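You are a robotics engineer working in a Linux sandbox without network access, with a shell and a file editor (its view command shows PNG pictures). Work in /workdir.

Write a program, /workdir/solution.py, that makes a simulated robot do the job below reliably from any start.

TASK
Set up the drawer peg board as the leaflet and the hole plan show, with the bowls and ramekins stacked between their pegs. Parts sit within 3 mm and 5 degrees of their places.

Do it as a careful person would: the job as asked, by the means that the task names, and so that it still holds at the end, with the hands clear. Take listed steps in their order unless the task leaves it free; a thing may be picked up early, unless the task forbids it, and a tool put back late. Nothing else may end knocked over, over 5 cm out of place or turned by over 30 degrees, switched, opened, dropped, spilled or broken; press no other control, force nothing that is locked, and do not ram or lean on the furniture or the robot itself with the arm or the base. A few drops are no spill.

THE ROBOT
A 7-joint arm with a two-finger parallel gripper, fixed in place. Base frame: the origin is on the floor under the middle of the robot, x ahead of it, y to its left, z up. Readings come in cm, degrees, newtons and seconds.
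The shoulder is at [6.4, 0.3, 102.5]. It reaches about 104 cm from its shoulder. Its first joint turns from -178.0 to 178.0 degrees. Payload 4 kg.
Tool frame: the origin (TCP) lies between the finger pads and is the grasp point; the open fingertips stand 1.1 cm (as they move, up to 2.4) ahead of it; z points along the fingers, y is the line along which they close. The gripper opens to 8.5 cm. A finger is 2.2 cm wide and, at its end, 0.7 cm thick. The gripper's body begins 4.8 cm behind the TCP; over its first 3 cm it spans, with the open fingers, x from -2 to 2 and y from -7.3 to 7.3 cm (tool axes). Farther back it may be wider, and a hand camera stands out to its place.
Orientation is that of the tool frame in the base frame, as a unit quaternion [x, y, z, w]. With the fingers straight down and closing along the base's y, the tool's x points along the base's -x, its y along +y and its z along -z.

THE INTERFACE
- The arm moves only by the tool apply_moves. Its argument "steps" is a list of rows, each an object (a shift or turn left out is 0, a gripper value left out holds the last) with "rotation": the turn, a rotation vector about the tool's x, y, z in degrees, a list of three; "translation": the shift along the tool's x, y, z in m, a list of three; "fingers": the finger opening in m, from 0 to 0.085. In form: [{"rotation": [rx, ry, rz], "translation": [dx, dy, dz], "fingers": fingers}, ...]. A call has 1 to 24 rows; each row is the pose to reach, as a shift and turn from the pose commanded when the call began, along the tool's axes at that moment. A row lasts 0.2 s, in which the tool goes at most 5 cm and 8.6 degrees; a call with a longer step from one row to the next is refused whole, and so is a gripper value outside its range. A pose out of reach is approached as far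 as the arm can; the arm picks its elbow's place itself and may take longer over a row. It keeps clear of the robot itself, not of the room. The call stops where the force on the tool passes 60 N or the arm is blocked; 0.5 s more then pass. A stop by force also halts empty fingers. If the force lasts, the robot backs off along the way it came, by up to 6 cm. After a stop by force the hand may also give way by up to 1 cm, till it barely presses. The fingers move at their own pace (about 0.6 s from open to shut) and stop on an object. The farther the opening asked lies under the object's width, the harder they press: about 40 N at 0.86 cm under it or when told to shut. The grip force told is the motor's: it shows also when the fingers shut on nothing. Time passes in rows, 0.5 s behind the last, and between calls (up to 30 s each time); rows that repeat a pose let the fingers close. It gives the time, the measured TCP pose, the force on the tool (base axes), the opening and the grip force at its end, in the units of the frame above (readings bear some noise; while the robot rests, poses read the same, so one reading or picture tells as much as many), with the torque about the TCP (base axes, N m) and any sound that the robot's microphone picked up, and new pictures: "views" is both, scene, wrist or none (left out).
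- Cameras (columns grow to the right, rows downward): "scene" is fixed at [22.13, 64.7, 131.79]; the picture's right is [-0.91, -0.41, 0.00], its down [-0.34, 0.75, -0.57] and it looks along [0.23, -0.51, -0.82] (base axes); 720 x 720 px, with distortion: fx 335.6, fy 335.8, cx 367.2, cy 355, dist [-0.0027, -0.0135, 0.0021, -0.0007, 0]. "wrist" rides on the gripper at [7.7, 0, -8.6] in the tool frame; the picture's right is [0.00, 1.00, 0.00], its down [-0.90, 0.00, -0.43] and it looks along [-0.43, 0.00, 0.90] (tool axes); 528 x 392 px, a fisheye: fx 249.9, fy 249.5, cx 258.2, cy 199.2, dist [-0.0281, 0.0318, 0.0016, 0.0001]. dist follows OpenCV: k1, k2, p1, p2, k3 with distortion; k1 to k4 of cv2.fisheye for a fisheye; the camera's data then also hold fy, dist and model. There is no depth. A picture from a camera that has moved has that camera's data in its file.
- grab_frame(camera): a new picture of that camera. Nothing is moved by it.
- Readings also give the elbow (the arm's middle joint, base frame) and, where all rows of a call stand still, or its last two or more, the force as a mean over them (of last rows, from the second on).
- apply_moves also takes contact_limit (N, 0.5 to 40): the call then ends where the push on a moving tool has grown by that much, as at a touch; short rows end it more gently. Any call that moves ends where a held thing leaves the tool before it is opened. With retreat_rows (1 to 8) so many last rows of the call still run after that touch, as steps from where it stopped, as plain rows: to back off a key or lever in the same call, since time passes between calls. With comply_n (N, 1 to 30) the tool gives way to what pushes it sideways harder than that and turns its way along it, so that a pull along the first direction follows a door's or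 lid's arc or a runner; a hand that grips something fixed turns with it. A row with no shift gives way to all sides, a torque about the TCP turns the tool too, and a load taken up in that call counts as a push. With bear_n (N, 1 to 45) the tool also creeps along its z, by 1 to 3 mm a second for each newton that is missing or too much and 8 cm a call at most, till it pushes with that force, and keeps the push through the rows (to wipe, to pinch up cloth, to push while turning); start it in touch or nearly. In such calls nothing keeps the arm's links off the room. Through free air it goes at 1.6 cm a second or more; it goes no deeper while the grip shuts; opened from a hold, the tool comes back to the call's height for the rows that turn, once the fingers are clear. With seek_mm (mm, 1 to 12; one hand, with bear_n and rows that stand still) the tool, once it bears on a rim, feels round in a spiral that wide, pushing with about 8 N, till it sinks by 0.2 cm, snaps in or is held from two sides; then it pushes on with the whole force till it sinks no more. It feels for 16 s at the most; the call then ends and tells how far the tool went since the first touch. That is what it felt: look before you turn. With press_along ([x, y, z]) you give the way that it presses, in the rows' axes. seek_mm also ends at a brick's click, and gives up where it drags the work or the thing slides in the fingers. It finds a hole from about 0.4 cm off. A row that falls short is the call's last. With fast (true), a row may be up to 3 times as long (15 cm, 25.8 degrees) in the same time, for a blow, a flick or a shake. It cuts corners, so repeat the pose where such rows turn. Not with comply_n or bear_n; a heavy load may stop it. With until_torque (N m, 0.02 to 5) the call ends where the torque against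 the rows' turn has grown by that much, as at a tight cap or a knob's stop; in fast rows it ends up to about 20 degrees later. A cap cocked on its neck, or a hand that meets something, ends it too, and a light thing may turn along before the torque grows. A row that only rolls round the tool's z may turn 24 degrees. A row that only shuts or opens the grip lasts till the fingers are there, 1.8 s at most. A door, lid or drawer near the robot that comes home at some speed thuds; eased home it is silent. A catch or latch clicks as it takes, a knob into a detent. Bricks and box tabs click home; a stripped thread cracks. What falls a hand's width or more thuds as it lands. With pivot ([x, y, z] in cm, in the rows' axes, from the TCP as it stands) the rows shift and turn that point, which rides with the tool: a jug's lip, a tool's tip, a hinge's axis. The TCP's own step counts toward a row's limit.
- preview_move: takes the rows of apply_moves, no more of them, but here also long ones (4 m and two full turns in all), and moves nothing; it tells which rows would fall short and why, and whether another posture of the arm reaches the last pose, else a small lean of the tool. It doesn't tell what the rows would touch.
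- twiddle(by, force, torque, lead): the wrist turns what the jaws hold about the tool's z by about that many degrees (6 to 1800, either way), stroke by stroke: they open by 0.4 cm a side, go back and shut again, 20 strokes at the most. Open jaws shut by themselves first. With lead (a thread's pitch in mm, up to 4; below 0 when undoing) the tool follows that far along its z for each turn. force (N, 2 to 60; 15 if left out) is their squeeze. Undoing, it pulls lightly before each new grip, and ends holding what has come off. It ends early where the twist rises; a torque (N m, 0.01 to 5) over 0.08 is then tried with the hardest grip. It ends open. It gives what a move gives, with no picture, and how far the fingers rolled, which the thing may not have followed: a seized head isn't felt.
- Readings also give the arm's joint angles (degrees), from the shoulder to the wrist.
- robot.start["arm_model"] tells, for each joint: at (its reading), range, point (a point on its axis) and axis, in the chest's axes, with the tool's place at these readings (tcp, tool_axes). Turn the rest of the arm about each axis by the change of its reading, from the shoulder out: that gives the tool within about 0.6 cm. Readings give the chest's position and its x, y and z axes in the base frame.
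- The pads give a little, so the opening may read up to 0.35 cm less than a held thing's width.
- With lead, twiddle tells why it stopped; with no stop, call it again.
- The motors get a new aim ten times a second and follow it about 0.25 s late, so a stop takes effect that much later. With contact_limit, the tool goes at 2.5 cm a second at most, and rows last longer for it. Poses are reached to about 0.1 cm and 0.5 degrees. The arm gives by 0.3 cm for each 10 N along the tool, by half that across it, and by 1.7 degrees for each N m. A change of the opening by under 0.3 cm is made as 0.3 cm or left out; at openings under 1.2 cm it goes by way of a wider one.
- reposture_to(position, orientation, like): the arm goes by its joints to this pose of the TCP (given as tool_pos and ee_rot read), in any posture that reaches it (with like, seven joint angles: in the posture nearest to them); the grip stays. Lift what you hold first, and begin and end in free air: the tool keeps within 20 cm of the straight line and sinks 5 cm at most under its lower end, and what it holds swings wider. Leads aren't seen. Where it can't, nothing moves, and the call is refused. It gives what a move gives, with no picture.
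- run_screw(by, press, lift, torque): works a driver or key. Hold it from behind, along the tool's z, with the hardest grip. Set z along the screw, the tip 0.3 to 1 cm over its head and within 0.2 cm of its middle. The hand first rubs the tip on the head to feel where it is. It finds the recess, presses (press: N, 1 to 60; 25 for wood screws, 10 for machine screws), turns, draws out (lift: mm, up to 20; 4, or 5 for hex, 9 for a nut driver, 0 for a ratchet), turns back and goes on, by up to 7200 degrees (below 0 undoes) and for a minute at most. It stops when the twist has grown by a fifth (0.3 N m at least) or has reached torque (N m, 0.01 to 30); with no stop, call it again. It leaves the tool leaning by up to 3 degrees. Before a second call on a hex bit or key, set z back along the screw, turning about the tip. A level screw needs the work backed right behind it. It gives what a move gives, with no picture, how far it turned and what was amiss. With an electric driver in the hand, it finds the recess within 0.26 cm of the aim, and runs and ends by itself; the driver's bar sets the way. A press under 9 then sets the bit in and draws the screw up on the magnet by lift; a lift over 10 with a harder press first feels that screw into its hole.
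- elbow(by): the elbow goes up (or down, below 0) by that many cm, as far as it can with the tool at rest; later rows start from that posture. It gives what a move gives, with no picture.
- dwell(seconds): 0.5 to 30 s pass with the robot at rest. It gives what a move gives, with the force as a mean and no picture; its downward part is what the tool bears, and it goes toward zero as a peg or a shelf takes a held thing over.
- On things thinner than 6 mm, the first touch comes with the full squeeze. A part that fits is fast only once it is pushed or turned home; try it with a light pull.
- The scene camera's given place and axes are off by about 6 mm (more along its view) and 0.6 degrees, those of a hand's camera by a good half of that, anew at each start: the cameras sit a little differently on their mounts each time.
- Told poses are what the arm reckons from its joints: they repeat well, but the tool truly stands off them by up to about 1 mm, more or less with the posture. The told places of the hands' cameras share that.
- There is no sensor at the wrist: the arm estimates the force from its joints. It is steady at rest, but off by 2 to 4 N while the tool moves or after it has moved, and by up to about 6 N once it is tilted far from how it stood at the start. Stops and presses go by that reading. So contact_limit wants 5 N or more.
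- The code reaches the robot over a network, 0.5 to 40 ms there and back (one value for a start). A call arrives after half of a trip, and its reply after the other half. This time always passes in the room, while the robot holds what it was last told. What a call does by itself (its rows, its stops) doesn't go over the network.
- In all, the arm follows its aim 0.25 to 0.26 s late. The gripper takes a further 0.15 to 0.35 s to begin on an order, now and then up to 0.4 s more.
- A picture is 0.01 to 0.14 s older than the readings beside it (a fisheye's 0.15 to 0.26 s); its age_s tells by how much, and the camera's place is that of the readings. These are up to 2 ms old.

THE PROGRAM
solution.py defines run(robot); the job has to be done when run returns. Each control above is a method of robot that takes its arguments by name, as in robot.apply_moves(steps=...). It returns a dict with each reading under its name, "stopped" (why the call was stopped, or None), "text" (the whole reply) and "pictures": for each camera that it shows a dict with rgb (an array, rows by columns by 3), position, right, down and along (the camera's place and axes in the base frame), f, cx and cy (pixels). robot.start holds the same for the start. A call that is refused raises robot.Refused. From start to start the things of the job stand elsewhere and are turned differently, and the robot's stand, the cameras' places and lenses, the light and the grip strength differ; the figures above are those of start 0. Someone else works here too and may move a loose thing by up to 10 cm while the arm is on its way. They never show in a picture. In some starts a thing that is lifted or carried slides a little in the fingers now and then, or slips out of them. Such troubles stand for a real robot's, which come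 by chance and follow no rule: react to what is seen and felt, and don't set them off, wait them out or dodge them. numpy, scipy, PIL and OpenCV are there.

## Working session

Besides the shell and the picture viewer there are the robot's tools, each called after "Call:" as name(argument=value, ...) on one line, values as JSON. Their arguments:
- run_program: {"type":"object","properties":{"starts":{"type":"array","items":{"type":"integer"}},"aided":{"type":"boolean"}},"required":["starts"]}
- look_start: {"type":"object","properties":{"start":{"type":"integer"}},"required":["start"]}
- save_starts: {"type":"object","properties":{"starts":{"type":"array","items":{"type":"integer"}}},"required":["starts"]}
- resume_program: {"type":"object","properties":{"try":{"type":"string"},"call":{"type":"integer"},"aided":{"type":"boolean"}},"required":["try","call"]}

Start 0 reads:
clock: 0.0
tool_pos: [46.98, -2.72, 106.69]
ee_rot: [0.0, 1.0, 0.001, 0.001]
wrist_force: [0.0, 0.0, 0.0]
ft_torque: [0.0, 0.0, 0.0]
opening: 8.52
grasp_force: 0.0
joint angles: [124.6, -43.2, 82.3, 88.1, 43.1, 96.5, 141.1]
elbow: [22.98, -22.7, 133.6]
chest position: [-0.0, -0.0, 102.48]
chest axes: [[1.0, -0.0002, 0.0], [0.0002, 1.0, 0.0], [0.0, 0.0, 1.0]]
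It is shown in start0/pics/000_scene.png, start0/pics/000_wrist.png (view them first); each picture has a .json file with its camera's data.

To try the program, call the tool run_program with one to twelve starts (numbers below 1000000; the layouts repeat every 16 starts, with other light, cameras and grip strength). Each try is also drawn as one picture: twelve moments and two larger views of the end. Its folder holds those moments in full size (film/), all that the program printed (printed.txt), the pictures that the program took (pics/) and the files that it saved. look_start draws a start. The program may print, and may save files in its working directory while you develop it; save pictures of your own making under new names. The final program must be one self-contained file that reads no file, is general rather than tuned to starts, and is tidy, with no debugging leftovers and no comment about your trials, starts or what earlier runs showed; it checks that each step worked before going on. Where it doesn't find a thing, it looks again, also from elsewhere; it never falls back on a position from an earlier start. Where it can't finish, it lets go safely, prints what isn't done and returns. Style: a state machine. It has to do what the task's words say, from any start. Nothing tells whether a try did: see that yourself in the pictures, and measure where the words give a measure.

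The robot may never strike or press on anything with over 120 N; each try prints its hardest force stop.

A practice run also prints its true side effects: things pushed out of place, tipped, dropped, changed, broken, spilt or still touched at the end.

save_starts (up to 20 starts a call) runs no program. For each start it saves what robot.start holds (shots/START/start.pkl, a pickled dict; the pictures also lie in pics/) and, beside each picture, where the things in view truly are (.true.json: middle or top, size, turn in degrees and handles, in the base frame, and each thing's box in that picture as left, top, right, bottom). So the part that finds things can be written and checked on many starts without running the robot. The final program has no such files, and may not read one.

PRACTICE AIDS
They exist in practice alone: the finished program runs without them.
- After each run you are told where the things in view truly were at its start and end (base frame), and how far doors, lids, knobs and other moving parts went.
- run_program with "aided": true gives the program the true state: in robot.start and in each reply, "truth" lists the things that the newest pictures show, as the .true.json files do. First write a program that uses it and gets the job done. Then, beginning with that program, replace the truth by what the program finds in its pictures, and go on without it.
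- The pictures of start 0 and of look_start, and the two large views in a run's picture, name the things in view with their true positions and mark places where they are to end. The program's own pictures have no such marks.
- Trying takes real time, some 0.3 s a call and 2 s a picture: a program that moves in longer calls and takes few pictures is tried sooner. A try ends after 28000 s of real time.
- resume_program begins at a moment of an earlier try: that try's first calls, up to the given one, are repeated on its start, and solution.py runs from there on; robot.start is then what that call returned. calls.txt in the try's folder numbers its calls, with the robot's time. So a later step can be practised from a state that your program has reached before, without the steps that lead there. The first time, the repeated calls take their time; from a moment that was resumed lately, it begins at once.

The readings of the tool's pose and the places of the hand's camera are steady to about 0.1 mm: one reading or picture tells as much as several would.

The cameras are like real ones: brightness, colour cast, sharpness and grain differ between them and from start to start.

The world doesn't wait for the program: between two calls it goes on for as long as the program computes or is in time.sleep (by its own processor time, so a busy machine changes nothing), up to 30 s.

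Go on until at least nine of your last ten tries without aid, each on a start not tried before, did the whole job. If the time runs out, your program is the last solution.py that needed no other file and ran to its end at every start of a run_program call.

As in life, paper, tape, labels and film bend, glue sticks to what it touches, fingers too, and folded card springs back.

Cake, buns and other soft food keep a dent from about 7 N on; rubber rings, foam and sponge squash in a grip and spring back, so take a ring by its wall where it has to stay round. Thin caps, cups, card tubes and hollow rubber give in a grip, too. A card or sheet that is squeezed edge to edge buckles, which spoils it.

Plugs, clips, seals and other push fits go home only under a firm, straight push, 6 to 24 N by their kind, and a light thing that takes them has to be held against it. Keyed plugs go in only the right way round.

```bash
cd /workdir; ls -laR . | head -50; cat start0/pics/*.json; nproc; free -g; python3 -c "import cv2, numpy, scipy; print(cv2.__version__, numpy.__version__, scipy.__version__)"
```

```text
.:
total 16
drwxr-xr-x  4 agent agent 4096 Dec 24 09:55 .
drwxr-xr-x 22 root  root  4096 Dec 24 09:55 ..
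drwxr-xr-x  2 agent agent 4096 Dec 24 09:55 pics
drwxr-xr-x  3 agent agent 4096 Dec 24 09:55 start0

./pics:
total 8
drwxr-xr-x 2 agent agent 4096 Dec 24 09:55 .
drwxr-xr-x 4 agent agent 4096 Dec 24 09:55 ..

./start0:
total 12
drwxr-xr-x 3 agent agent 4096 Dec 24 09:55 .
drwxr-xr-x 4 agent agent 4096 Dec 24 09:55 ..
drwxr-xr-x 2 agent agent 4096 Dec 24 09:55 pics

./start0/pics:
total 1068
drwxr-xr-x 2 agent agent   4096 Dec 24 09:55 .
drwxr-xr-x 3 agent agent   4096 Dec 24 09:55 ..
-rw-r--r-- 1 agent agent    272 Jan  1  1970 000_scene.json
-rw-r--r-- 1 agent agent 772154 Jan  1  1970 000_scene.png
-rw-r--r-- 1 agent agent    267 Jan  1  1970 000_wrist.json
-rw-r--r-- 1 agent agent 302178 Jan  1  1970 000_wrist.png
{"position": [22.13, 64.7, 131.79], "right": [-0.91, -0.4146, 0.0], "down": [-0.342, 0.7508, -0.5651], "along": [0.2343, -0.5143, -0.825], "f": 335.6, "cx": 367.2, "cy": 355.0, "fy": 335.8, "dist": [-0.0027, -0.0135, 0.0021, -0.0007, 0], "model": "radial", "age_s": 0.102}{"position": [39.29, -2.75, 115.36], "right": [-0.0008, 1.0, -0.0], "down": [0.9026, 0.0007, 0.4305], "along": [0.4305, 0.0003, -0.9026], "f": 249.9, "cx": 258.2, "cy": 199.2, "fy": 249.5, "dist": [-0.0281, 0.0318, 0.0016, 0.0001], "model": "fisheye", "age_s": 0.171}2
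               total        used        free      shared  buff/cache   available
Mem:               3           0           3           0           0           3
Swap:              0           0           0
4.12.0 2.3.5 1.16.1
```

View /workdir/start0/pics/000_scene.png

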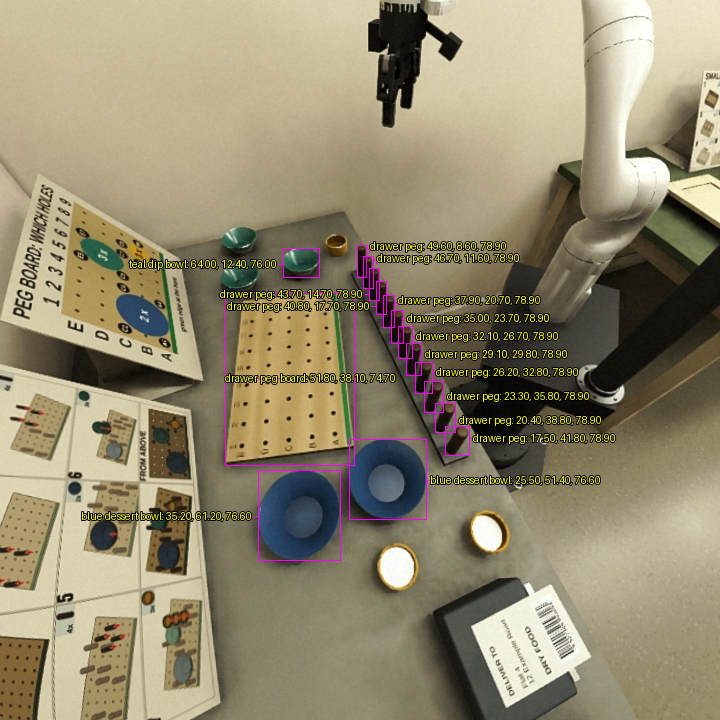

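View /workdir/start0/pics/000_wrist.png

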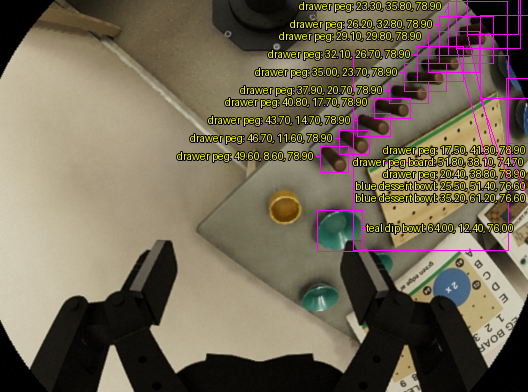

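Call:
save_starts(starts=[0,1,2,3,4,5,6,7,8,9,10,11,12,13,14,15])

```text
shots/0: start.pkl, pics/000_scene.true.json, pics/000_wrist.true.json
shots/1: start.pkl, pics/000_scene.true.json, pics/000_wrist.true.json
shots/2: start.pkl, pics/000_scene.true.json, pics/000_wrist.true.json
shots/3: start.pkl, pics/000_scene.true.json, pics/000_wrist.true.json
shots/4: start.pkl, pics/000_scene.true.json, pics/000_wrist.true.json
shots/5: start.pkl, pics/000_scene.true.json, pics/000_wrist.true.json
shots/6: start.pkl, pics/000_scene.true.json, pics/000_wrist.true.json
shots/7: start.pkl, pics/000_scene.true.json, pics/000_wrist.true.json
shots/8: start.pkl, pics/000_scene.true.json, pics/000_wrist.true.json
shots/9: start.pkl, pics/000_scene.true.json, pics/000_wrist.true.json
shots/10: start.pkl, pics/000_scene.true.json, pics/000_wrist.true.json
shots/11: start.pkl, pics/000_scene.true.json, pics/000_wrist.true.json
shots/12: start.pkl, pics/000_scene.true.json, pics/000_wrist.true.json
shots/13: start.pkl, pics/000_scene.true.json, pics/000_wrist.true.json
shots/14: start.pkl, pics/000_scene.true.json, pics/000_wrist.true.json
shots/15: start.pkl, pics/000_scene.true.json, pics/000_wrist.true.json
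```

Call:
look_start(start=1)

```text
clock: 0.0
tool_pos: [30.21, 34.61, 106.74]
ee_rot: [0.001, 1.0, 0.0, 0.0]
wrist_force: [0.0, 0.0, 0.0]
ft_torque: [0.0, 0.0, 0.0]
opening: 8.51
grasp_force: 0.1
joint angles: [53.8, 15.6, -1.5, 84.2, 0.4, 80.3, 124.7]
elbow: [13.09, 8.8, 143.0]
chest position: [-0.0, -0.01, 102.47]
chest axes: [[1.0, -0.0002, 0.0], [0.0002, 1.0, 0.0], [0.0, 0.0, 1.0]]
pictures: runs/002_start1/pics/000_scene.png, runs/002_start1/pics/000_wrist.png
```

```bash
cd /workdir; ls -R shots/0 runs; cat shots/0/pics/000_scene.true.json; echo; cat shots/0/pics/000_wrist.true.json; python3 -c "
import pickle
d=pickle.load(open('shots/0/start.pkl','rb'))
for k,v in d.items():
    if k!='pictures': print(k,':',v)
for k,v in d['pictures'].items():
    print(k,{a:(b if a!='rgb' else b.shape) for a,b in v.items()})
"
```

```text
runs:
002_start1

runs/002_start1:
pics

runs/002_start1/pics:
000_scene.json
000_scene.png
000_wrist.json
000_wrist.png

shots/0:
pics
start.pkl

shots/0/pics:
000_scene.json
000_scene.png
000_scene.true.json
000_wrist.json
000_wrist.png
000_wrist.true.json
{"time_s": 0.0, "things": [{"name": "drawer peg board", "centre": [51.8, 38.1, 74.7], "size": [37.0, 21.5, 1.5], "yaw": -58.0, "tilt": 0, "foot_top_z": [74.0, 75.5], "box": [225, 292, 354, 465]}, {"name": "drawer peg", "centre": [17.5, 41.8, 78.9], "size": [2.0, 2.0, 9.0], "yaw": -46.0, "tilt": 0, "foot_top_z": [74.4, 83.4], "box": [445, 426, 469, 455]}, {"name": "drawer peg", "centre": [20.4, 38.8, 78.9], "size": [2.0, 2.0, 9.0], "yaw": -46.0, "tilt": 0, "foot_top_z": [74.4, 83.4], "box": [435, 403, 455, 432]}, {"name": "drawer peg", "centre": [23.3, 35.8, 78.9], "size": [2.0, 2.0, 9.0], "yaw": -46.0, "tilt": 0, "foot_top_z": [74.4, 83.4], "box": [424, 381, 443, 412]}, {"name": "drawer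 peg", "centre": [26.2, 32.8, 78.9], "size": [2.0, 2.0, 9.0], "yaw": -46.0, "tilt": 0, "foot_top_z": [74.4, 83.4], "box": [415, 362, 432, 393]}, {"name": "drawer peg", "centre": [29.1, 29.8, 78.9], "size": [2.0, 2.0, 9.0], "yaw": -46.0, "tilt": 0, "foot_top_z": [74.4, 83.4], "box": [406, 343, 421, 375]}, {"name": "drawer peg", "centre": [32.1, 26.7, 78.9], "size": [2.0, 2.0, 9.0], "yaw": -46.0, "tilt": 0, "foot_top_z": [74.4, 83.4], "box": [398, 326, 412, 358]}, {"name": "drawer peg", "centre": [35.0, 23.7, 78.9], "size": [2.0, 2.0, 9.0], "yaw": -46.0, "tilt": 0, "foot_top_z": [74.4, 83.4], "box": [391, 310, 403, 343]}, {"name": "drawer peg", "centre": [37.9, 20.7, 78.9], "size": [2.0, 2.0, 9.0], "yaw": -46.0, "tilt": 0, "foot_top_z": [74.4, 83.4], "box": [383, 295, 394, 327]}, {"name": "drawer peg", "centre": [40.8, 17.7, 78.9], "size": [2.0, 2.0, 9.0], "yaw": -46.0, "tilt": 0, "foot_top_z": [74.4, 83.4], "box": [376, 281, 386, 314]}, {"name": "drawer peg", "centre": [43.7, 14.7, 78.9], "size": [2.0, 2.0, 9.0], "yaw": -46.0, "tilt": 0, "foot_top_z": [74.4, 83.4], "box": [369, 268, 379, 300]}, {"name": "drawer peg", "centre": [46.7, 11.6, 78.9], "size": [2.0, 2.0, 9.0], "yaw": -46.0, "tilt": 0, "foot_top_z": [74.4, 83.4], "box": [363, 256, 373, 288]}, {"name": "drawer peg", "centre": [49.6, 8.6, 78.9], "size": [2.0, 2.0, 9.0], "yaw": -46.0, "tilt": 0, "foot_top_z": [74.4, 83.4], "box": [357, 245, 366, 277]}, {"name": "blue dessert bowl", "centre": [25.5, 51.4, 76.6], "size": [11.8, 11.6, 5.2], "yaw": -45.0, "tilt": 0, "foot_top_z": [74.0, 79.2], "box": [349, 439, 426, 519]}, {"name": "blue dessert bowl", "centre": [35.2, 61.2, 76.6], "size": [11.8, 11.6, 5.2], "yaw": -46.0, "tilt": 0, "foot_top_z": [74.0, 79.2], "box": [258, 470, 340, 560]}, {"name": "teal dip bowl", "centre":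 [64.0, 12.4, 76.0], "size": [8.8, 8.7, 4.0], "yaw": -45.0, "tilt": 0, "foot_top_z": [74.0, 78.0], "box": [283, 248, 319, 277]}]}
{"time_s": 0.0, "things": [{"name": "drawer peg board", "centre": [51.8, 38.1, 74.7], "size": [37.0, 21.5, 1.5], "yaw": -58.0, "tilt": 0, "foot_top_z": [74.0, 75.5], "box": [353, 55, 508, 250]}, {"name": "drawer peg", "centre": [17.5, 41.8, 78.9], "size": [2.0, 2.0, 9.0], "yaw": -46.0, "tilt": 0, "foot_top_z": [74.4, 83.4], "box": [467, -16, 518, 34]}, {"name": "drawer peg", "centre": [20.4, 38.8, 78.9], "size": [2.0, 2.0, 9.0], "yaw": -46.0, "tilt": 0, "foot_top_z": [74.4, 83.4], "box": [456, -13, 520, 48]}, {"name": "drawer peg", "centre": [23.3, 35.8, 78.9], "size": [2.0, 2.0, 9.0], "yaw": -46.0, "tilt": 0, "foot_top_z": [74.4, 83.4], "box": [448, 1, 507, 55]}, {"name": "drawer peg", "centre": [26.2, 32.8, 78.9], "size": [2.0, 2.0, 9.0], "yaw": -46.0, "tilt": 0, "foot_top_z": [74.4, 83.4], "box": [439, 16, 493, 63]}, {"name": "drawer peg", "centre": [29.1, 29.8, 78.9], "size": [2.0, 2.0, 9.0], "yaw": -46.0, "tilt": 0, "foot_top_z": [74.4, 83.4], "box": [428, 31, 479, 72]}, {"name": "drawer peg", "centre": [32.1, 26.7, 78.9], "size": [2.0, 2.0, 9.0], "yaw": -46.0, "tilt": 0, "foot_top_z": [74.4, 83.4], "box": [417, 46, 463, 81]}, {"name": "drawer peg", "centre": [35.0, 23.7, 78.9], "size": [2.0, 2.0, 9.0], "yaw": -46.0, "tilt": 0, "foot_top_z": [74.4, 83.4], "box": [404, 63, 446, 91]}, {"name": "drawer peg", "centre": [37.9, 20.7, 78.9], "size": [2.0, 2.0, 9.0], "yaw": -46.0, "tilt": 0, "foot_top_z": [74.4, 83.4], "box": [389, 81, 428, 103]}, {"name": "drawer peg", "centre": [40.8, 17.7, 78.9], "size": [2.0, 2.0, 9.0], "yaw": -46.0, "tilt": 0, "foot_top_z": [74.4, 83.4], "box": [374, 98, 410, 118]}, {"name": "drawer peg", "centre": [43.7, 14.7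, 78.9], "size": [2.0, 2.0, 9.0], "yaw": -46.0, "tilt": 0, "foot_top_z": [74.4, 83.4], "box": [357, 113, 390, 136]}, {"name": "drawer peg", "centre": [46.7, 11.6, 78.9], "size": [2.0, 2.0, 9.0], "yaw": -46.0, "tilt": 0, "foot_top_z": [74.4, 83.4], "box": [339, 130, 369, 154]}, {"name": "drawer peg", "centre": [49.6, 8.6, 78.9], "size": [2.0, 2.0, 9.0], "yaw": -46.0, "tilt": 0, "foot_top_z": [74.4, 83.4], "box": [320, 146, 348, 172]}, {"name": "blue dessert bowl", "centre": [25.5, 51.4, 76.6], "size": [11.8, 11.6, 5.2], "yaw": -45.0, "tilt": 0, "foot_top_z": [74.0, 79.2], "box": [480, 15, 536, 98]}, {"name": "blue dessert bowl", "centre": [35.2, 61.2, 76.6], "size": [11.8, 11.6, 5.2], "yaw": -46.0, "tilt": 0, "foot_top_z": [74.0, 79.2], "box": [506, 78, 544, 143]}, {"name": "teal dip bowl", "centre": [64.0, 12.4, 76.0], "size": [8.8, 8.7, 4.0], "yaw": -45.0, "tilt": 0, "foot_top_z": [74.0, 78.0], "box": [317, 210, 362, 251]}]}stopped : None
text : clock: 0.0
tool_pos: [46.98, -2.72, 106.69]
ee_rot: [0.0, 1.0, 0.001, 0.001]
wrist_force: [0.0, 0.0, 0.0]
ft_torque: [0.0, 0.0, 0.0]
opening: 8.52
grasp_force: 0.0
joint angles: [124.6, -43.2, 82.3, 88.1, 43.1, 96.5, 141.1]
elbow: [22.98, -22.7, 133.6]
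chest position: [-0.0, -0.0, 102.48]
chest axes: [[1.0, -0.0002, 0.0], [0.0002, 1.0, 0.0], [0.0, 0.0, 1.0]]
clock : 0.0
tool_pos : [46.98, -2.72, 106.69]
ee_rot : [0.0, 1.0, 0.001, 0.001]
wrist_force : [0.0, 0.0, 0.0]
ft_torque : [0.0, 0.0, 0.0]
opening : 8.52
grasp_force : 0.0
joint angles : [124.6, -43.2, 82.3, 88.1, 43.1, 96.5, 141.1]
elbow : [22.98, -22.7, 133.6]
chest position : [-0.0, -0.0, 102.48]
chest axes : [[1.0, -0.0002, 0.0], [0.0002, 1.0, 0.0], [0.0, 0.0, 1.0]]
arm_model : {'at': [124.56, -43.19, 82.32, 88.13, 43.07, 96.49, 141.13], 'range': [[-175.0, 175.0], [-126.0, 126.0], [-175.0, 175.0], [2.0, 145.0], [-175.0, 175.0], [-117.0, 117.0], [-175.0, 175.0]], 'point': [[6.0, 0.0, -12.84], [6.44, 0.3, 0.0], [15.14, -11.19, 15.34], [22.97, -22.72, 31.11], [38.76, -9.39, 33.94], [46.93, -2.77, 35.16], [46.96, -2.73, 18.42]], 'axis': [[0.0, 0.0, 1.0], [-0.8235, -0.5673, 0.0], [-0.3883, 0.5636, -0.7291], [-0.52, 0.5192, 0.6783], [-0.7731, -0.6237, -0.1152], [-0.6279, 0.7783, -0.0002], [-0.0019, -0.0013, 1.0]], 'slides': [False, False, False, False, False, False, False], 'tcp': [46.98, -2.71, 4.21], 'tool_axes': [[-1.0, -0.0005, -0.0019], [-0.0005, 1.0, 0.0013], [0.0019, 0.0013, -1.0]]}
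scene {'position': array([ 22.13,  64.7 , 131.79]), 'right': array([-0.91  , -0.4146,  0.    ]), 'down': array([-0.342 ,  0.7508, -0.5651]), 'along': array([ 0.2343, -0.5143, -0.825 ]), 'f': 335.6, 'cx': 367.2, 'cy': 355.0, 'fy': 335.8, 'dist': array([-0.0027, -0.0135,  0.0021, -0.0007,  0.    ]), 'model': 'radial', 'age_s': 0.102, 'rgb': (720, 720, 3)}
wrist {'position': array([ 39.29,  -2.75, 115.36]), 'right': array([-8.e-04,  1.e+00, -0.e+00]), 'down': array([9.026e-01, 7.000e-04, 4.305e-01]), 'along': array([ 4.305e-01,  3.000e-04, -9.026e-01]), 'f': 249.9, 'cx': 258.2, 'cy': 199.2, 'fy': 249.5, 'dist': array([-0.0281,  0.0318,  0.0016,  0.0001]), 'model': 'fisheye', 'age_s': 0.171, 'rgb': (392, 528, 3)}
```

View /workdir/runs/002_start1/pics/000_scene.png

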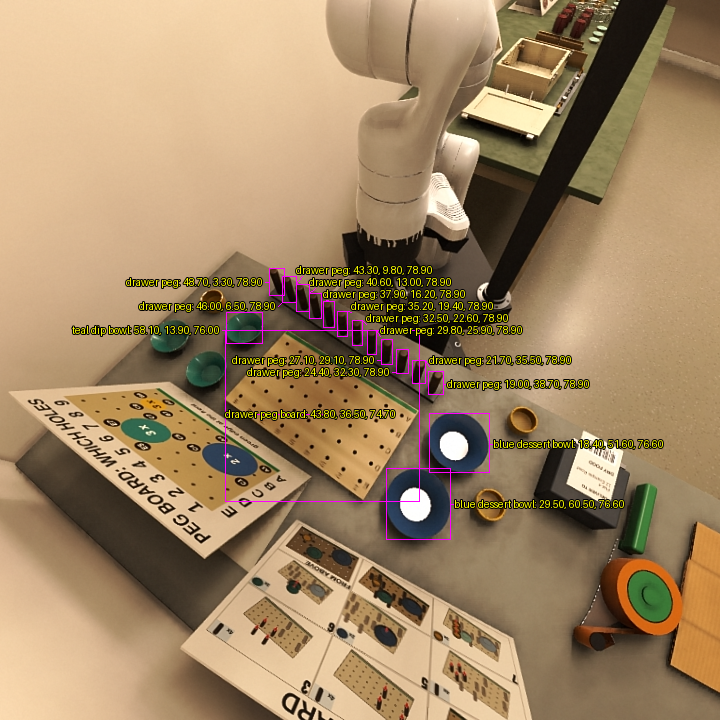

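```bash
cd /workdir; mkdir -p tmp; cat > tmp/mont.py <<'E'
import pickle, numpy as np, cv2, json
for g in range(4):
    ims=[]
    for s in range(4*g,4*g+4):
        d=pickle.load(open(f'shots/{s}/start.pkl','rb'))
        im=d['pictures']['scene']['rgb'][:,:,::-1].copy()
        cv2.putText(im,str(s),(10,30),0,1,(0,0,255),2)
        ims.append(im)
        p=d['pictures']['scene']
        print(s,im.shape,d['tool_pos'],d['ee_rot'],p['position'],p['f'],d['joint angles'])
        t=json.load(open(f'shots/{s}/pics/000_scene.true.json'))
        print('   ',[(x['name'],x['centre'],x['size'],x['yaw']) for x in t['things'] if x['name']!='drawer peg'], sum(x['name']=='drawer peg' for x in t['things']))
    cv2.imwrite(f'tmp/m{g}.png',np.vstack([np.hstack(ims[:2]),np.hstack(ims[2:])]))
E
python3 tmp/mont.py
```

```text
0 (720, 720, 3) [46.98, -2.72, 106.69] [0.0, 1.0, 0.001, 0.001] [ 22.13  64.7  131.79] 335.6 [124.6, -43.2, 82.3, 88.1, 43.1, 96.5, 141.1]
    [('drawer peg board', [51.8, 38.1, 74.7], [37.0, 21.5, 1.5], -58.0), ('blue dessert bowl', [25.5, 51.4, 76.6], [11.8, 11.6, 5.2], -45.0), ('blue dessert bowl', [35.2, 61.2, 76.6], [11.8, 11.6, 5.2], -46.0), ('teal dip bowl', [64.0, 12.4, 76.0], [8.8, 8.7, 4.0], -45.0)] 12
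1 (720, 720, 3) [30.21, 34.61, 106.74] [0.001, 1.0, 0.0, 0.0] [ 39.93  64.73 147.76] 344.6 [53.8, 15.6, -1.5, 84.2, 0.4, 80.3, 124.7]
    [('drawer peg board', [43.8, 36.5, 74.7], [37.0, 21.5, 1.5], -47.0), ('blue dessert bowl', [18.4, 51.6, 76.6], [11.8, 11.6, 5.2], -45.0), ('blue dessert bowl', [29.5, 60.5, 76.6], [11.8, 11.6, 5.2], -43.0), ('teal dip bowl', [58.1, 13.9, 76.0], [8.8, 8.7, 4.0], 128.0)] 12
2 (720, 720, 3) [22.35, 40.2, 105.56] [0.0, 1.0, 0.0, 0.0] [ 40.02  49.9  147.7 ] 343.0 [66.9, 17.4, -1.0, 83.9, 0.3, 78.8, 112.0]
    [('drawer peg board', [47.7, 31.4, 74.7], [37.0, 21.5, 1.5], -44.0), ('blue dessert bowl', [23.3, 47.2, 76.6], [11.8, 11.6, 5.2], -54.0), ('blue dessert bowl', [34.2, 57.3, 76.6], [11.8, 11.6, 5.2], 41.0), ('teal dip bowl', [60.5, 8.8, 76.0], [8.8, 8.7, 4.0], -45.0)] 12
3 (720, 720, 3) [26.66, 37.44, 102.83] [0.001, 1.0, 0.0, 0.0] [ 39.96  64.91 131.7 ] 335.6 [58.8, 17.5, -2.9, 88.8, 0.9, 73.7, 118.1]
    [('drawer peg board', [40.8, 48.5, 74.7], [37.0, 21.5, 1.5], -52.0), ('blue dessert bowl', [14.8, 62.2, 76.6], [11.8, 11.6, 5.2], -45.0), ('blue dessert bowl', [26.2, 77.3, 76.6], [11.8, 11.6, 5.2], -35.0), ('teal dip bowl', [52.2, 22.9, 76.0], [8.8, 8.7, 4.0], -48.0)] 12
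4 (720, 720, 3) [0.17, 37.68, 106.28] [0.0, 1.0, 0.001, 0.0] [ 39.95  64.81 131.72] 335.6 [98.3, 10.0, -0.4, 92.2, 0.1, 77.6, 81.3]
    [('drawer peg board', [41.5, 49.5, 74.7], [37.0, 21.5, 1.5], -45.0), ('blue dessert bowl', [15.9, 61.6, 76.6], [11.8, 11.6, 5.2], -44.0), ('blue dessert bowl', [29.3, 75.1, 76.6], [11.8, 11.6, 5.2], -44.0), ('teal dip bowl', [52.1, 22.6, 76.0], [8.8, 8.7, 4.0], -57.0)] 12
5 (720, 720, 3) [28.4, 36.18, 107.17] [0.001, 1.0, 0.0, 0.0] [ 39.94  49.86 131.71] 335.9 [57.4, 15.8, -0.9, 83.0, 0.2, 81.1, 121.6]
    [('drawer peg board', [39.6, 38.5, 74.7], [37.0, 21.5, 1.5], -48.0), ('blue dessert bowl', [15.6, 55.3, 76.6], [11.8, 11.6, 5.2], -46.0), ('blue dessert bowl', [25.7, 65.2, 76.6], [11.8, 11.6, 5.2], -50.0), ('teal dip bowl', [52.7, 15.0, 76.0], [8.8, 8.7, 4.0], -46.0)] 12
6 (720, 720, 3) [45.25, 19.05, 106.34] [0.0, 1.0, 0.001, 0.001] [  5.23  49.77 147.78] 381.7 [-4.8, 23.5, -46.4, 81.2, 17.0, 82.4, 138.5]
    [('drawer peg board', [54.1, 5.3, 74.7], [37.0, 21.5, 1.5], -92.0), ('blue dessert bowl', [49.1, 32.5, 76.6], [11.8, 11.6, 5.2], -92.0), ('blue dessert bowl', [64.5, 33.5, 76.6], [11.8, 11.6, 5.2], -90.0), ('teal dip bowl', [49.6, -20.6, 76.0], [8.8, 8.7, 4.0], -107.0)] 12
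7 (720, 720, 3) [27.01, 33.41, 105.89] [0.0, 1.0, 0.002, 0.001] [ 39.95  64.89 147.7 ] 334.0 [56.1, 12.0, -2.0, 90.5, 0.4, 77.3, 122.0]
    [('drawer peg board', [45.3, 52.5, 74.7], [37.0, 21.5, 1.5], -46.0), ('blue dessert bowl', [19.2, 66.0, 76.6], [11.8, 11.6, 5.2], -47.0), ('blue dessert bowl', [30.1, 76.2, 76.6], [11.8, 11.6, 5.2], -51.0), ('teal dip bowl', [50.3, 20.7, 76.0], [8.8, 8.7, 4.0], -54.0)] 12
8 (720, 720, 3) [29.07, 32.11, 99.84] [0.0, 1.0, -0.001, 0.0] [ 40.05  64.82 147.72] 377.5 [49.6, 15.0, -5.8, 98.3, 1.7, 66.9, 124.1]
    [('drawer peg board', [49.4, 38.3, 74.7], [37.0, 21.5, 1.5], -46.0), ('blue dessert bowl', [25.5, 51.6, 76.6], [11.8, 11.6, 5.2], -45.0), ('blue dessert bowl', [36.1, 62.2, 76.6], [11.8, 11.6, 5.2], -45.0), ('teal dip bowl', [62.2, 13.6, 76.0], [8.8, 8.7, 4.0], -58.0)] 12
9 (720, 720, 3) [37.85, 26.13, 101.33] [0.0, 1.0, 0.0, 0.0] [ 40.02  64.86 131.7 ] 335.6 [28.6, 16.8, -14.1, 93.4, 4.3, 70.3, 136.5]
    [('drawer peg board', [50.9, 46.2, 74.7], [37.0, 21.5, 1.5], -43.0), ('blue dessert bowl', [25.5, 58.7, 76.6], [11.8, 11.6, 5.2], -45.0), ('blue dessert bowl', [37.8, 72.0, 76.6], [11.8, 11.6, 5.2], -47.0), ('teal dip bowl', [64.8, 20.6, 76.0], [8.8, 8.7, 4.0], -47.0)] 12
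10 (720, 720, 3) [53.75, 14.9, 98.17] [-0.001, 1.0, -0.001, 0.001] [  5.34  64.65 131.96] 401.5 [-7.8, 35.7, -44.2, 79.1, 25.0, 75.1, 142.8]
    [('drawer peg board', [57.8, 5.6, 74.7], [37.0, 21.5, 1.5], -89.0), ('blue dessert bowl', [47.2, 32.3, 76.6], [11.8, 11.6, 5.2], -84.0), ('blue dessert bowl', [67.1, 35.4, 76.6], [11.8, 11.6, 5.2], -91.0), ('teal dip bowl', [47.8, -20.2, 76.0], [8.8, 8.7, 4.0], -86.0)] 12
11 (720, 720, 3) [11.63, 41.95, 101.08] [0.0, 1.0, 0.0, 0.0] [ 39.99  64.8  131.72] 335.6 [81.9, 17.6, -0.3, 92.0, 0.1, 70.3, 97.7]
    [('drawer peg board', [46.6, 54.6, 74.7], [37.0, 21.5, 1.5], -39.0), ('blue dessert bowl', [21.9, 69.3, 76.6], [11.8, 11.6, 5.2], -45.0), ('blue dessert bowl', [35.0, 84.5, 76.6], [11.8, 11.6, 5.2], -63.0), ('teal dip bowl', [55.5, 24.4, 76.0], [8.8, 8.7, 4.0], -50.0)] 12
12 (720, 720, 3) [39.95, -22.48, 108.56] [0.0, 1.0, 0.0, 0.0] [  5.36  49.74 131.88] 364.2 [-11.5, 13.6, 29.1, 84.9, -6.6, 83.2, -139.3]
    [('drawer peg board', [51.6, 11.0, 74.7], [37.0, 21.5, 1.5], -91.0), ('blue dessert bowl', [44.5, 38.5, 76.6], [11.8, 11.6, 5.2], -90.0), ('blue dessert bowl', [57.9, 37.8, 76.6], [11.8, 11.6, 5.2], -89.0), ('teal dip bowl', [45.4, -15.2, 76.0], [8.8, 8.7, 4.0], -11.0)] 12
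13 (720, 720, 3) [44.88, 10.05, 108.91] [0.0, 1.0, 0.0, 0.0] [ 40.02  49.84 147.71] 334.3 [-27.5, 21.8, -61.3, 83.2, 19.1, 86.1, 146.7]
    [('drawer peg board', [47.4, 34.7, 74.7], [37.0, 21.5, 1.5], -42.0), ('blue dessert bowl', [21.9, 48.1, 76.6], [11.8, 11.6, 5.2], -45.0), ('blue dessert bowl', [32.5, 58.7, 76.6], [11.8, 11.6, 5.2], -45.0), ('teal dip bowl', [60.7, 10.2, 76.0], [8.8, 8.7, 4.0], -36.0)] 12
14 (720, 720, 3) [15.64, 43.21, 106.7] [0.001, 1.0, 0.0, 0.001] [ 39.93  64.82 147.72] 336.3 [73.9, 18.5, -4.9, 80.3, 1.6, 81.2, 101.1]
    [('drawer peg board', [41.4, 44.0, 74.7], [37.0, 21.5, 1.5], -45.0), ('blue dessert bowl', [17.6, 57.5, 76.6], [11.8, 11.6, 5.2], -45.0), ('blue dessert bowl', [28.9, 68.3, 76.6], [11.8, 11.6, 5.2], -45.0), ('teal dip bowl', [55.8, 21.3, 76.0], [8.8, 8.7, 4.0], -44.0)] 12
15 (720, 720, 3) [53.5, 2.88, 103.17] [0.0, 1.0, 0.0, 0.0] [ 39.99  64.87 131.7 ] 335.6 [-32.1, 38.6, -67.6, 77.6, 35.3, 86.3, 147.4]
    [('drawer peg board', [53.5, 45.1, 74.7], [37.0, 21.5, 1.5], -48.0), ('blue dessert bowl', [25.5, 58.7, 76.6], [11.8, 11.6, 5.2], -45.0), ('blue dessert bowl', [38.5, 69.5, 76.6], [11.8, 11.6, 5.2], -53.0), ('teal dip bowl', [66.4, 20.6, 76.0], [8.8, 8.7, 4.0], -42.0)] 12
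```

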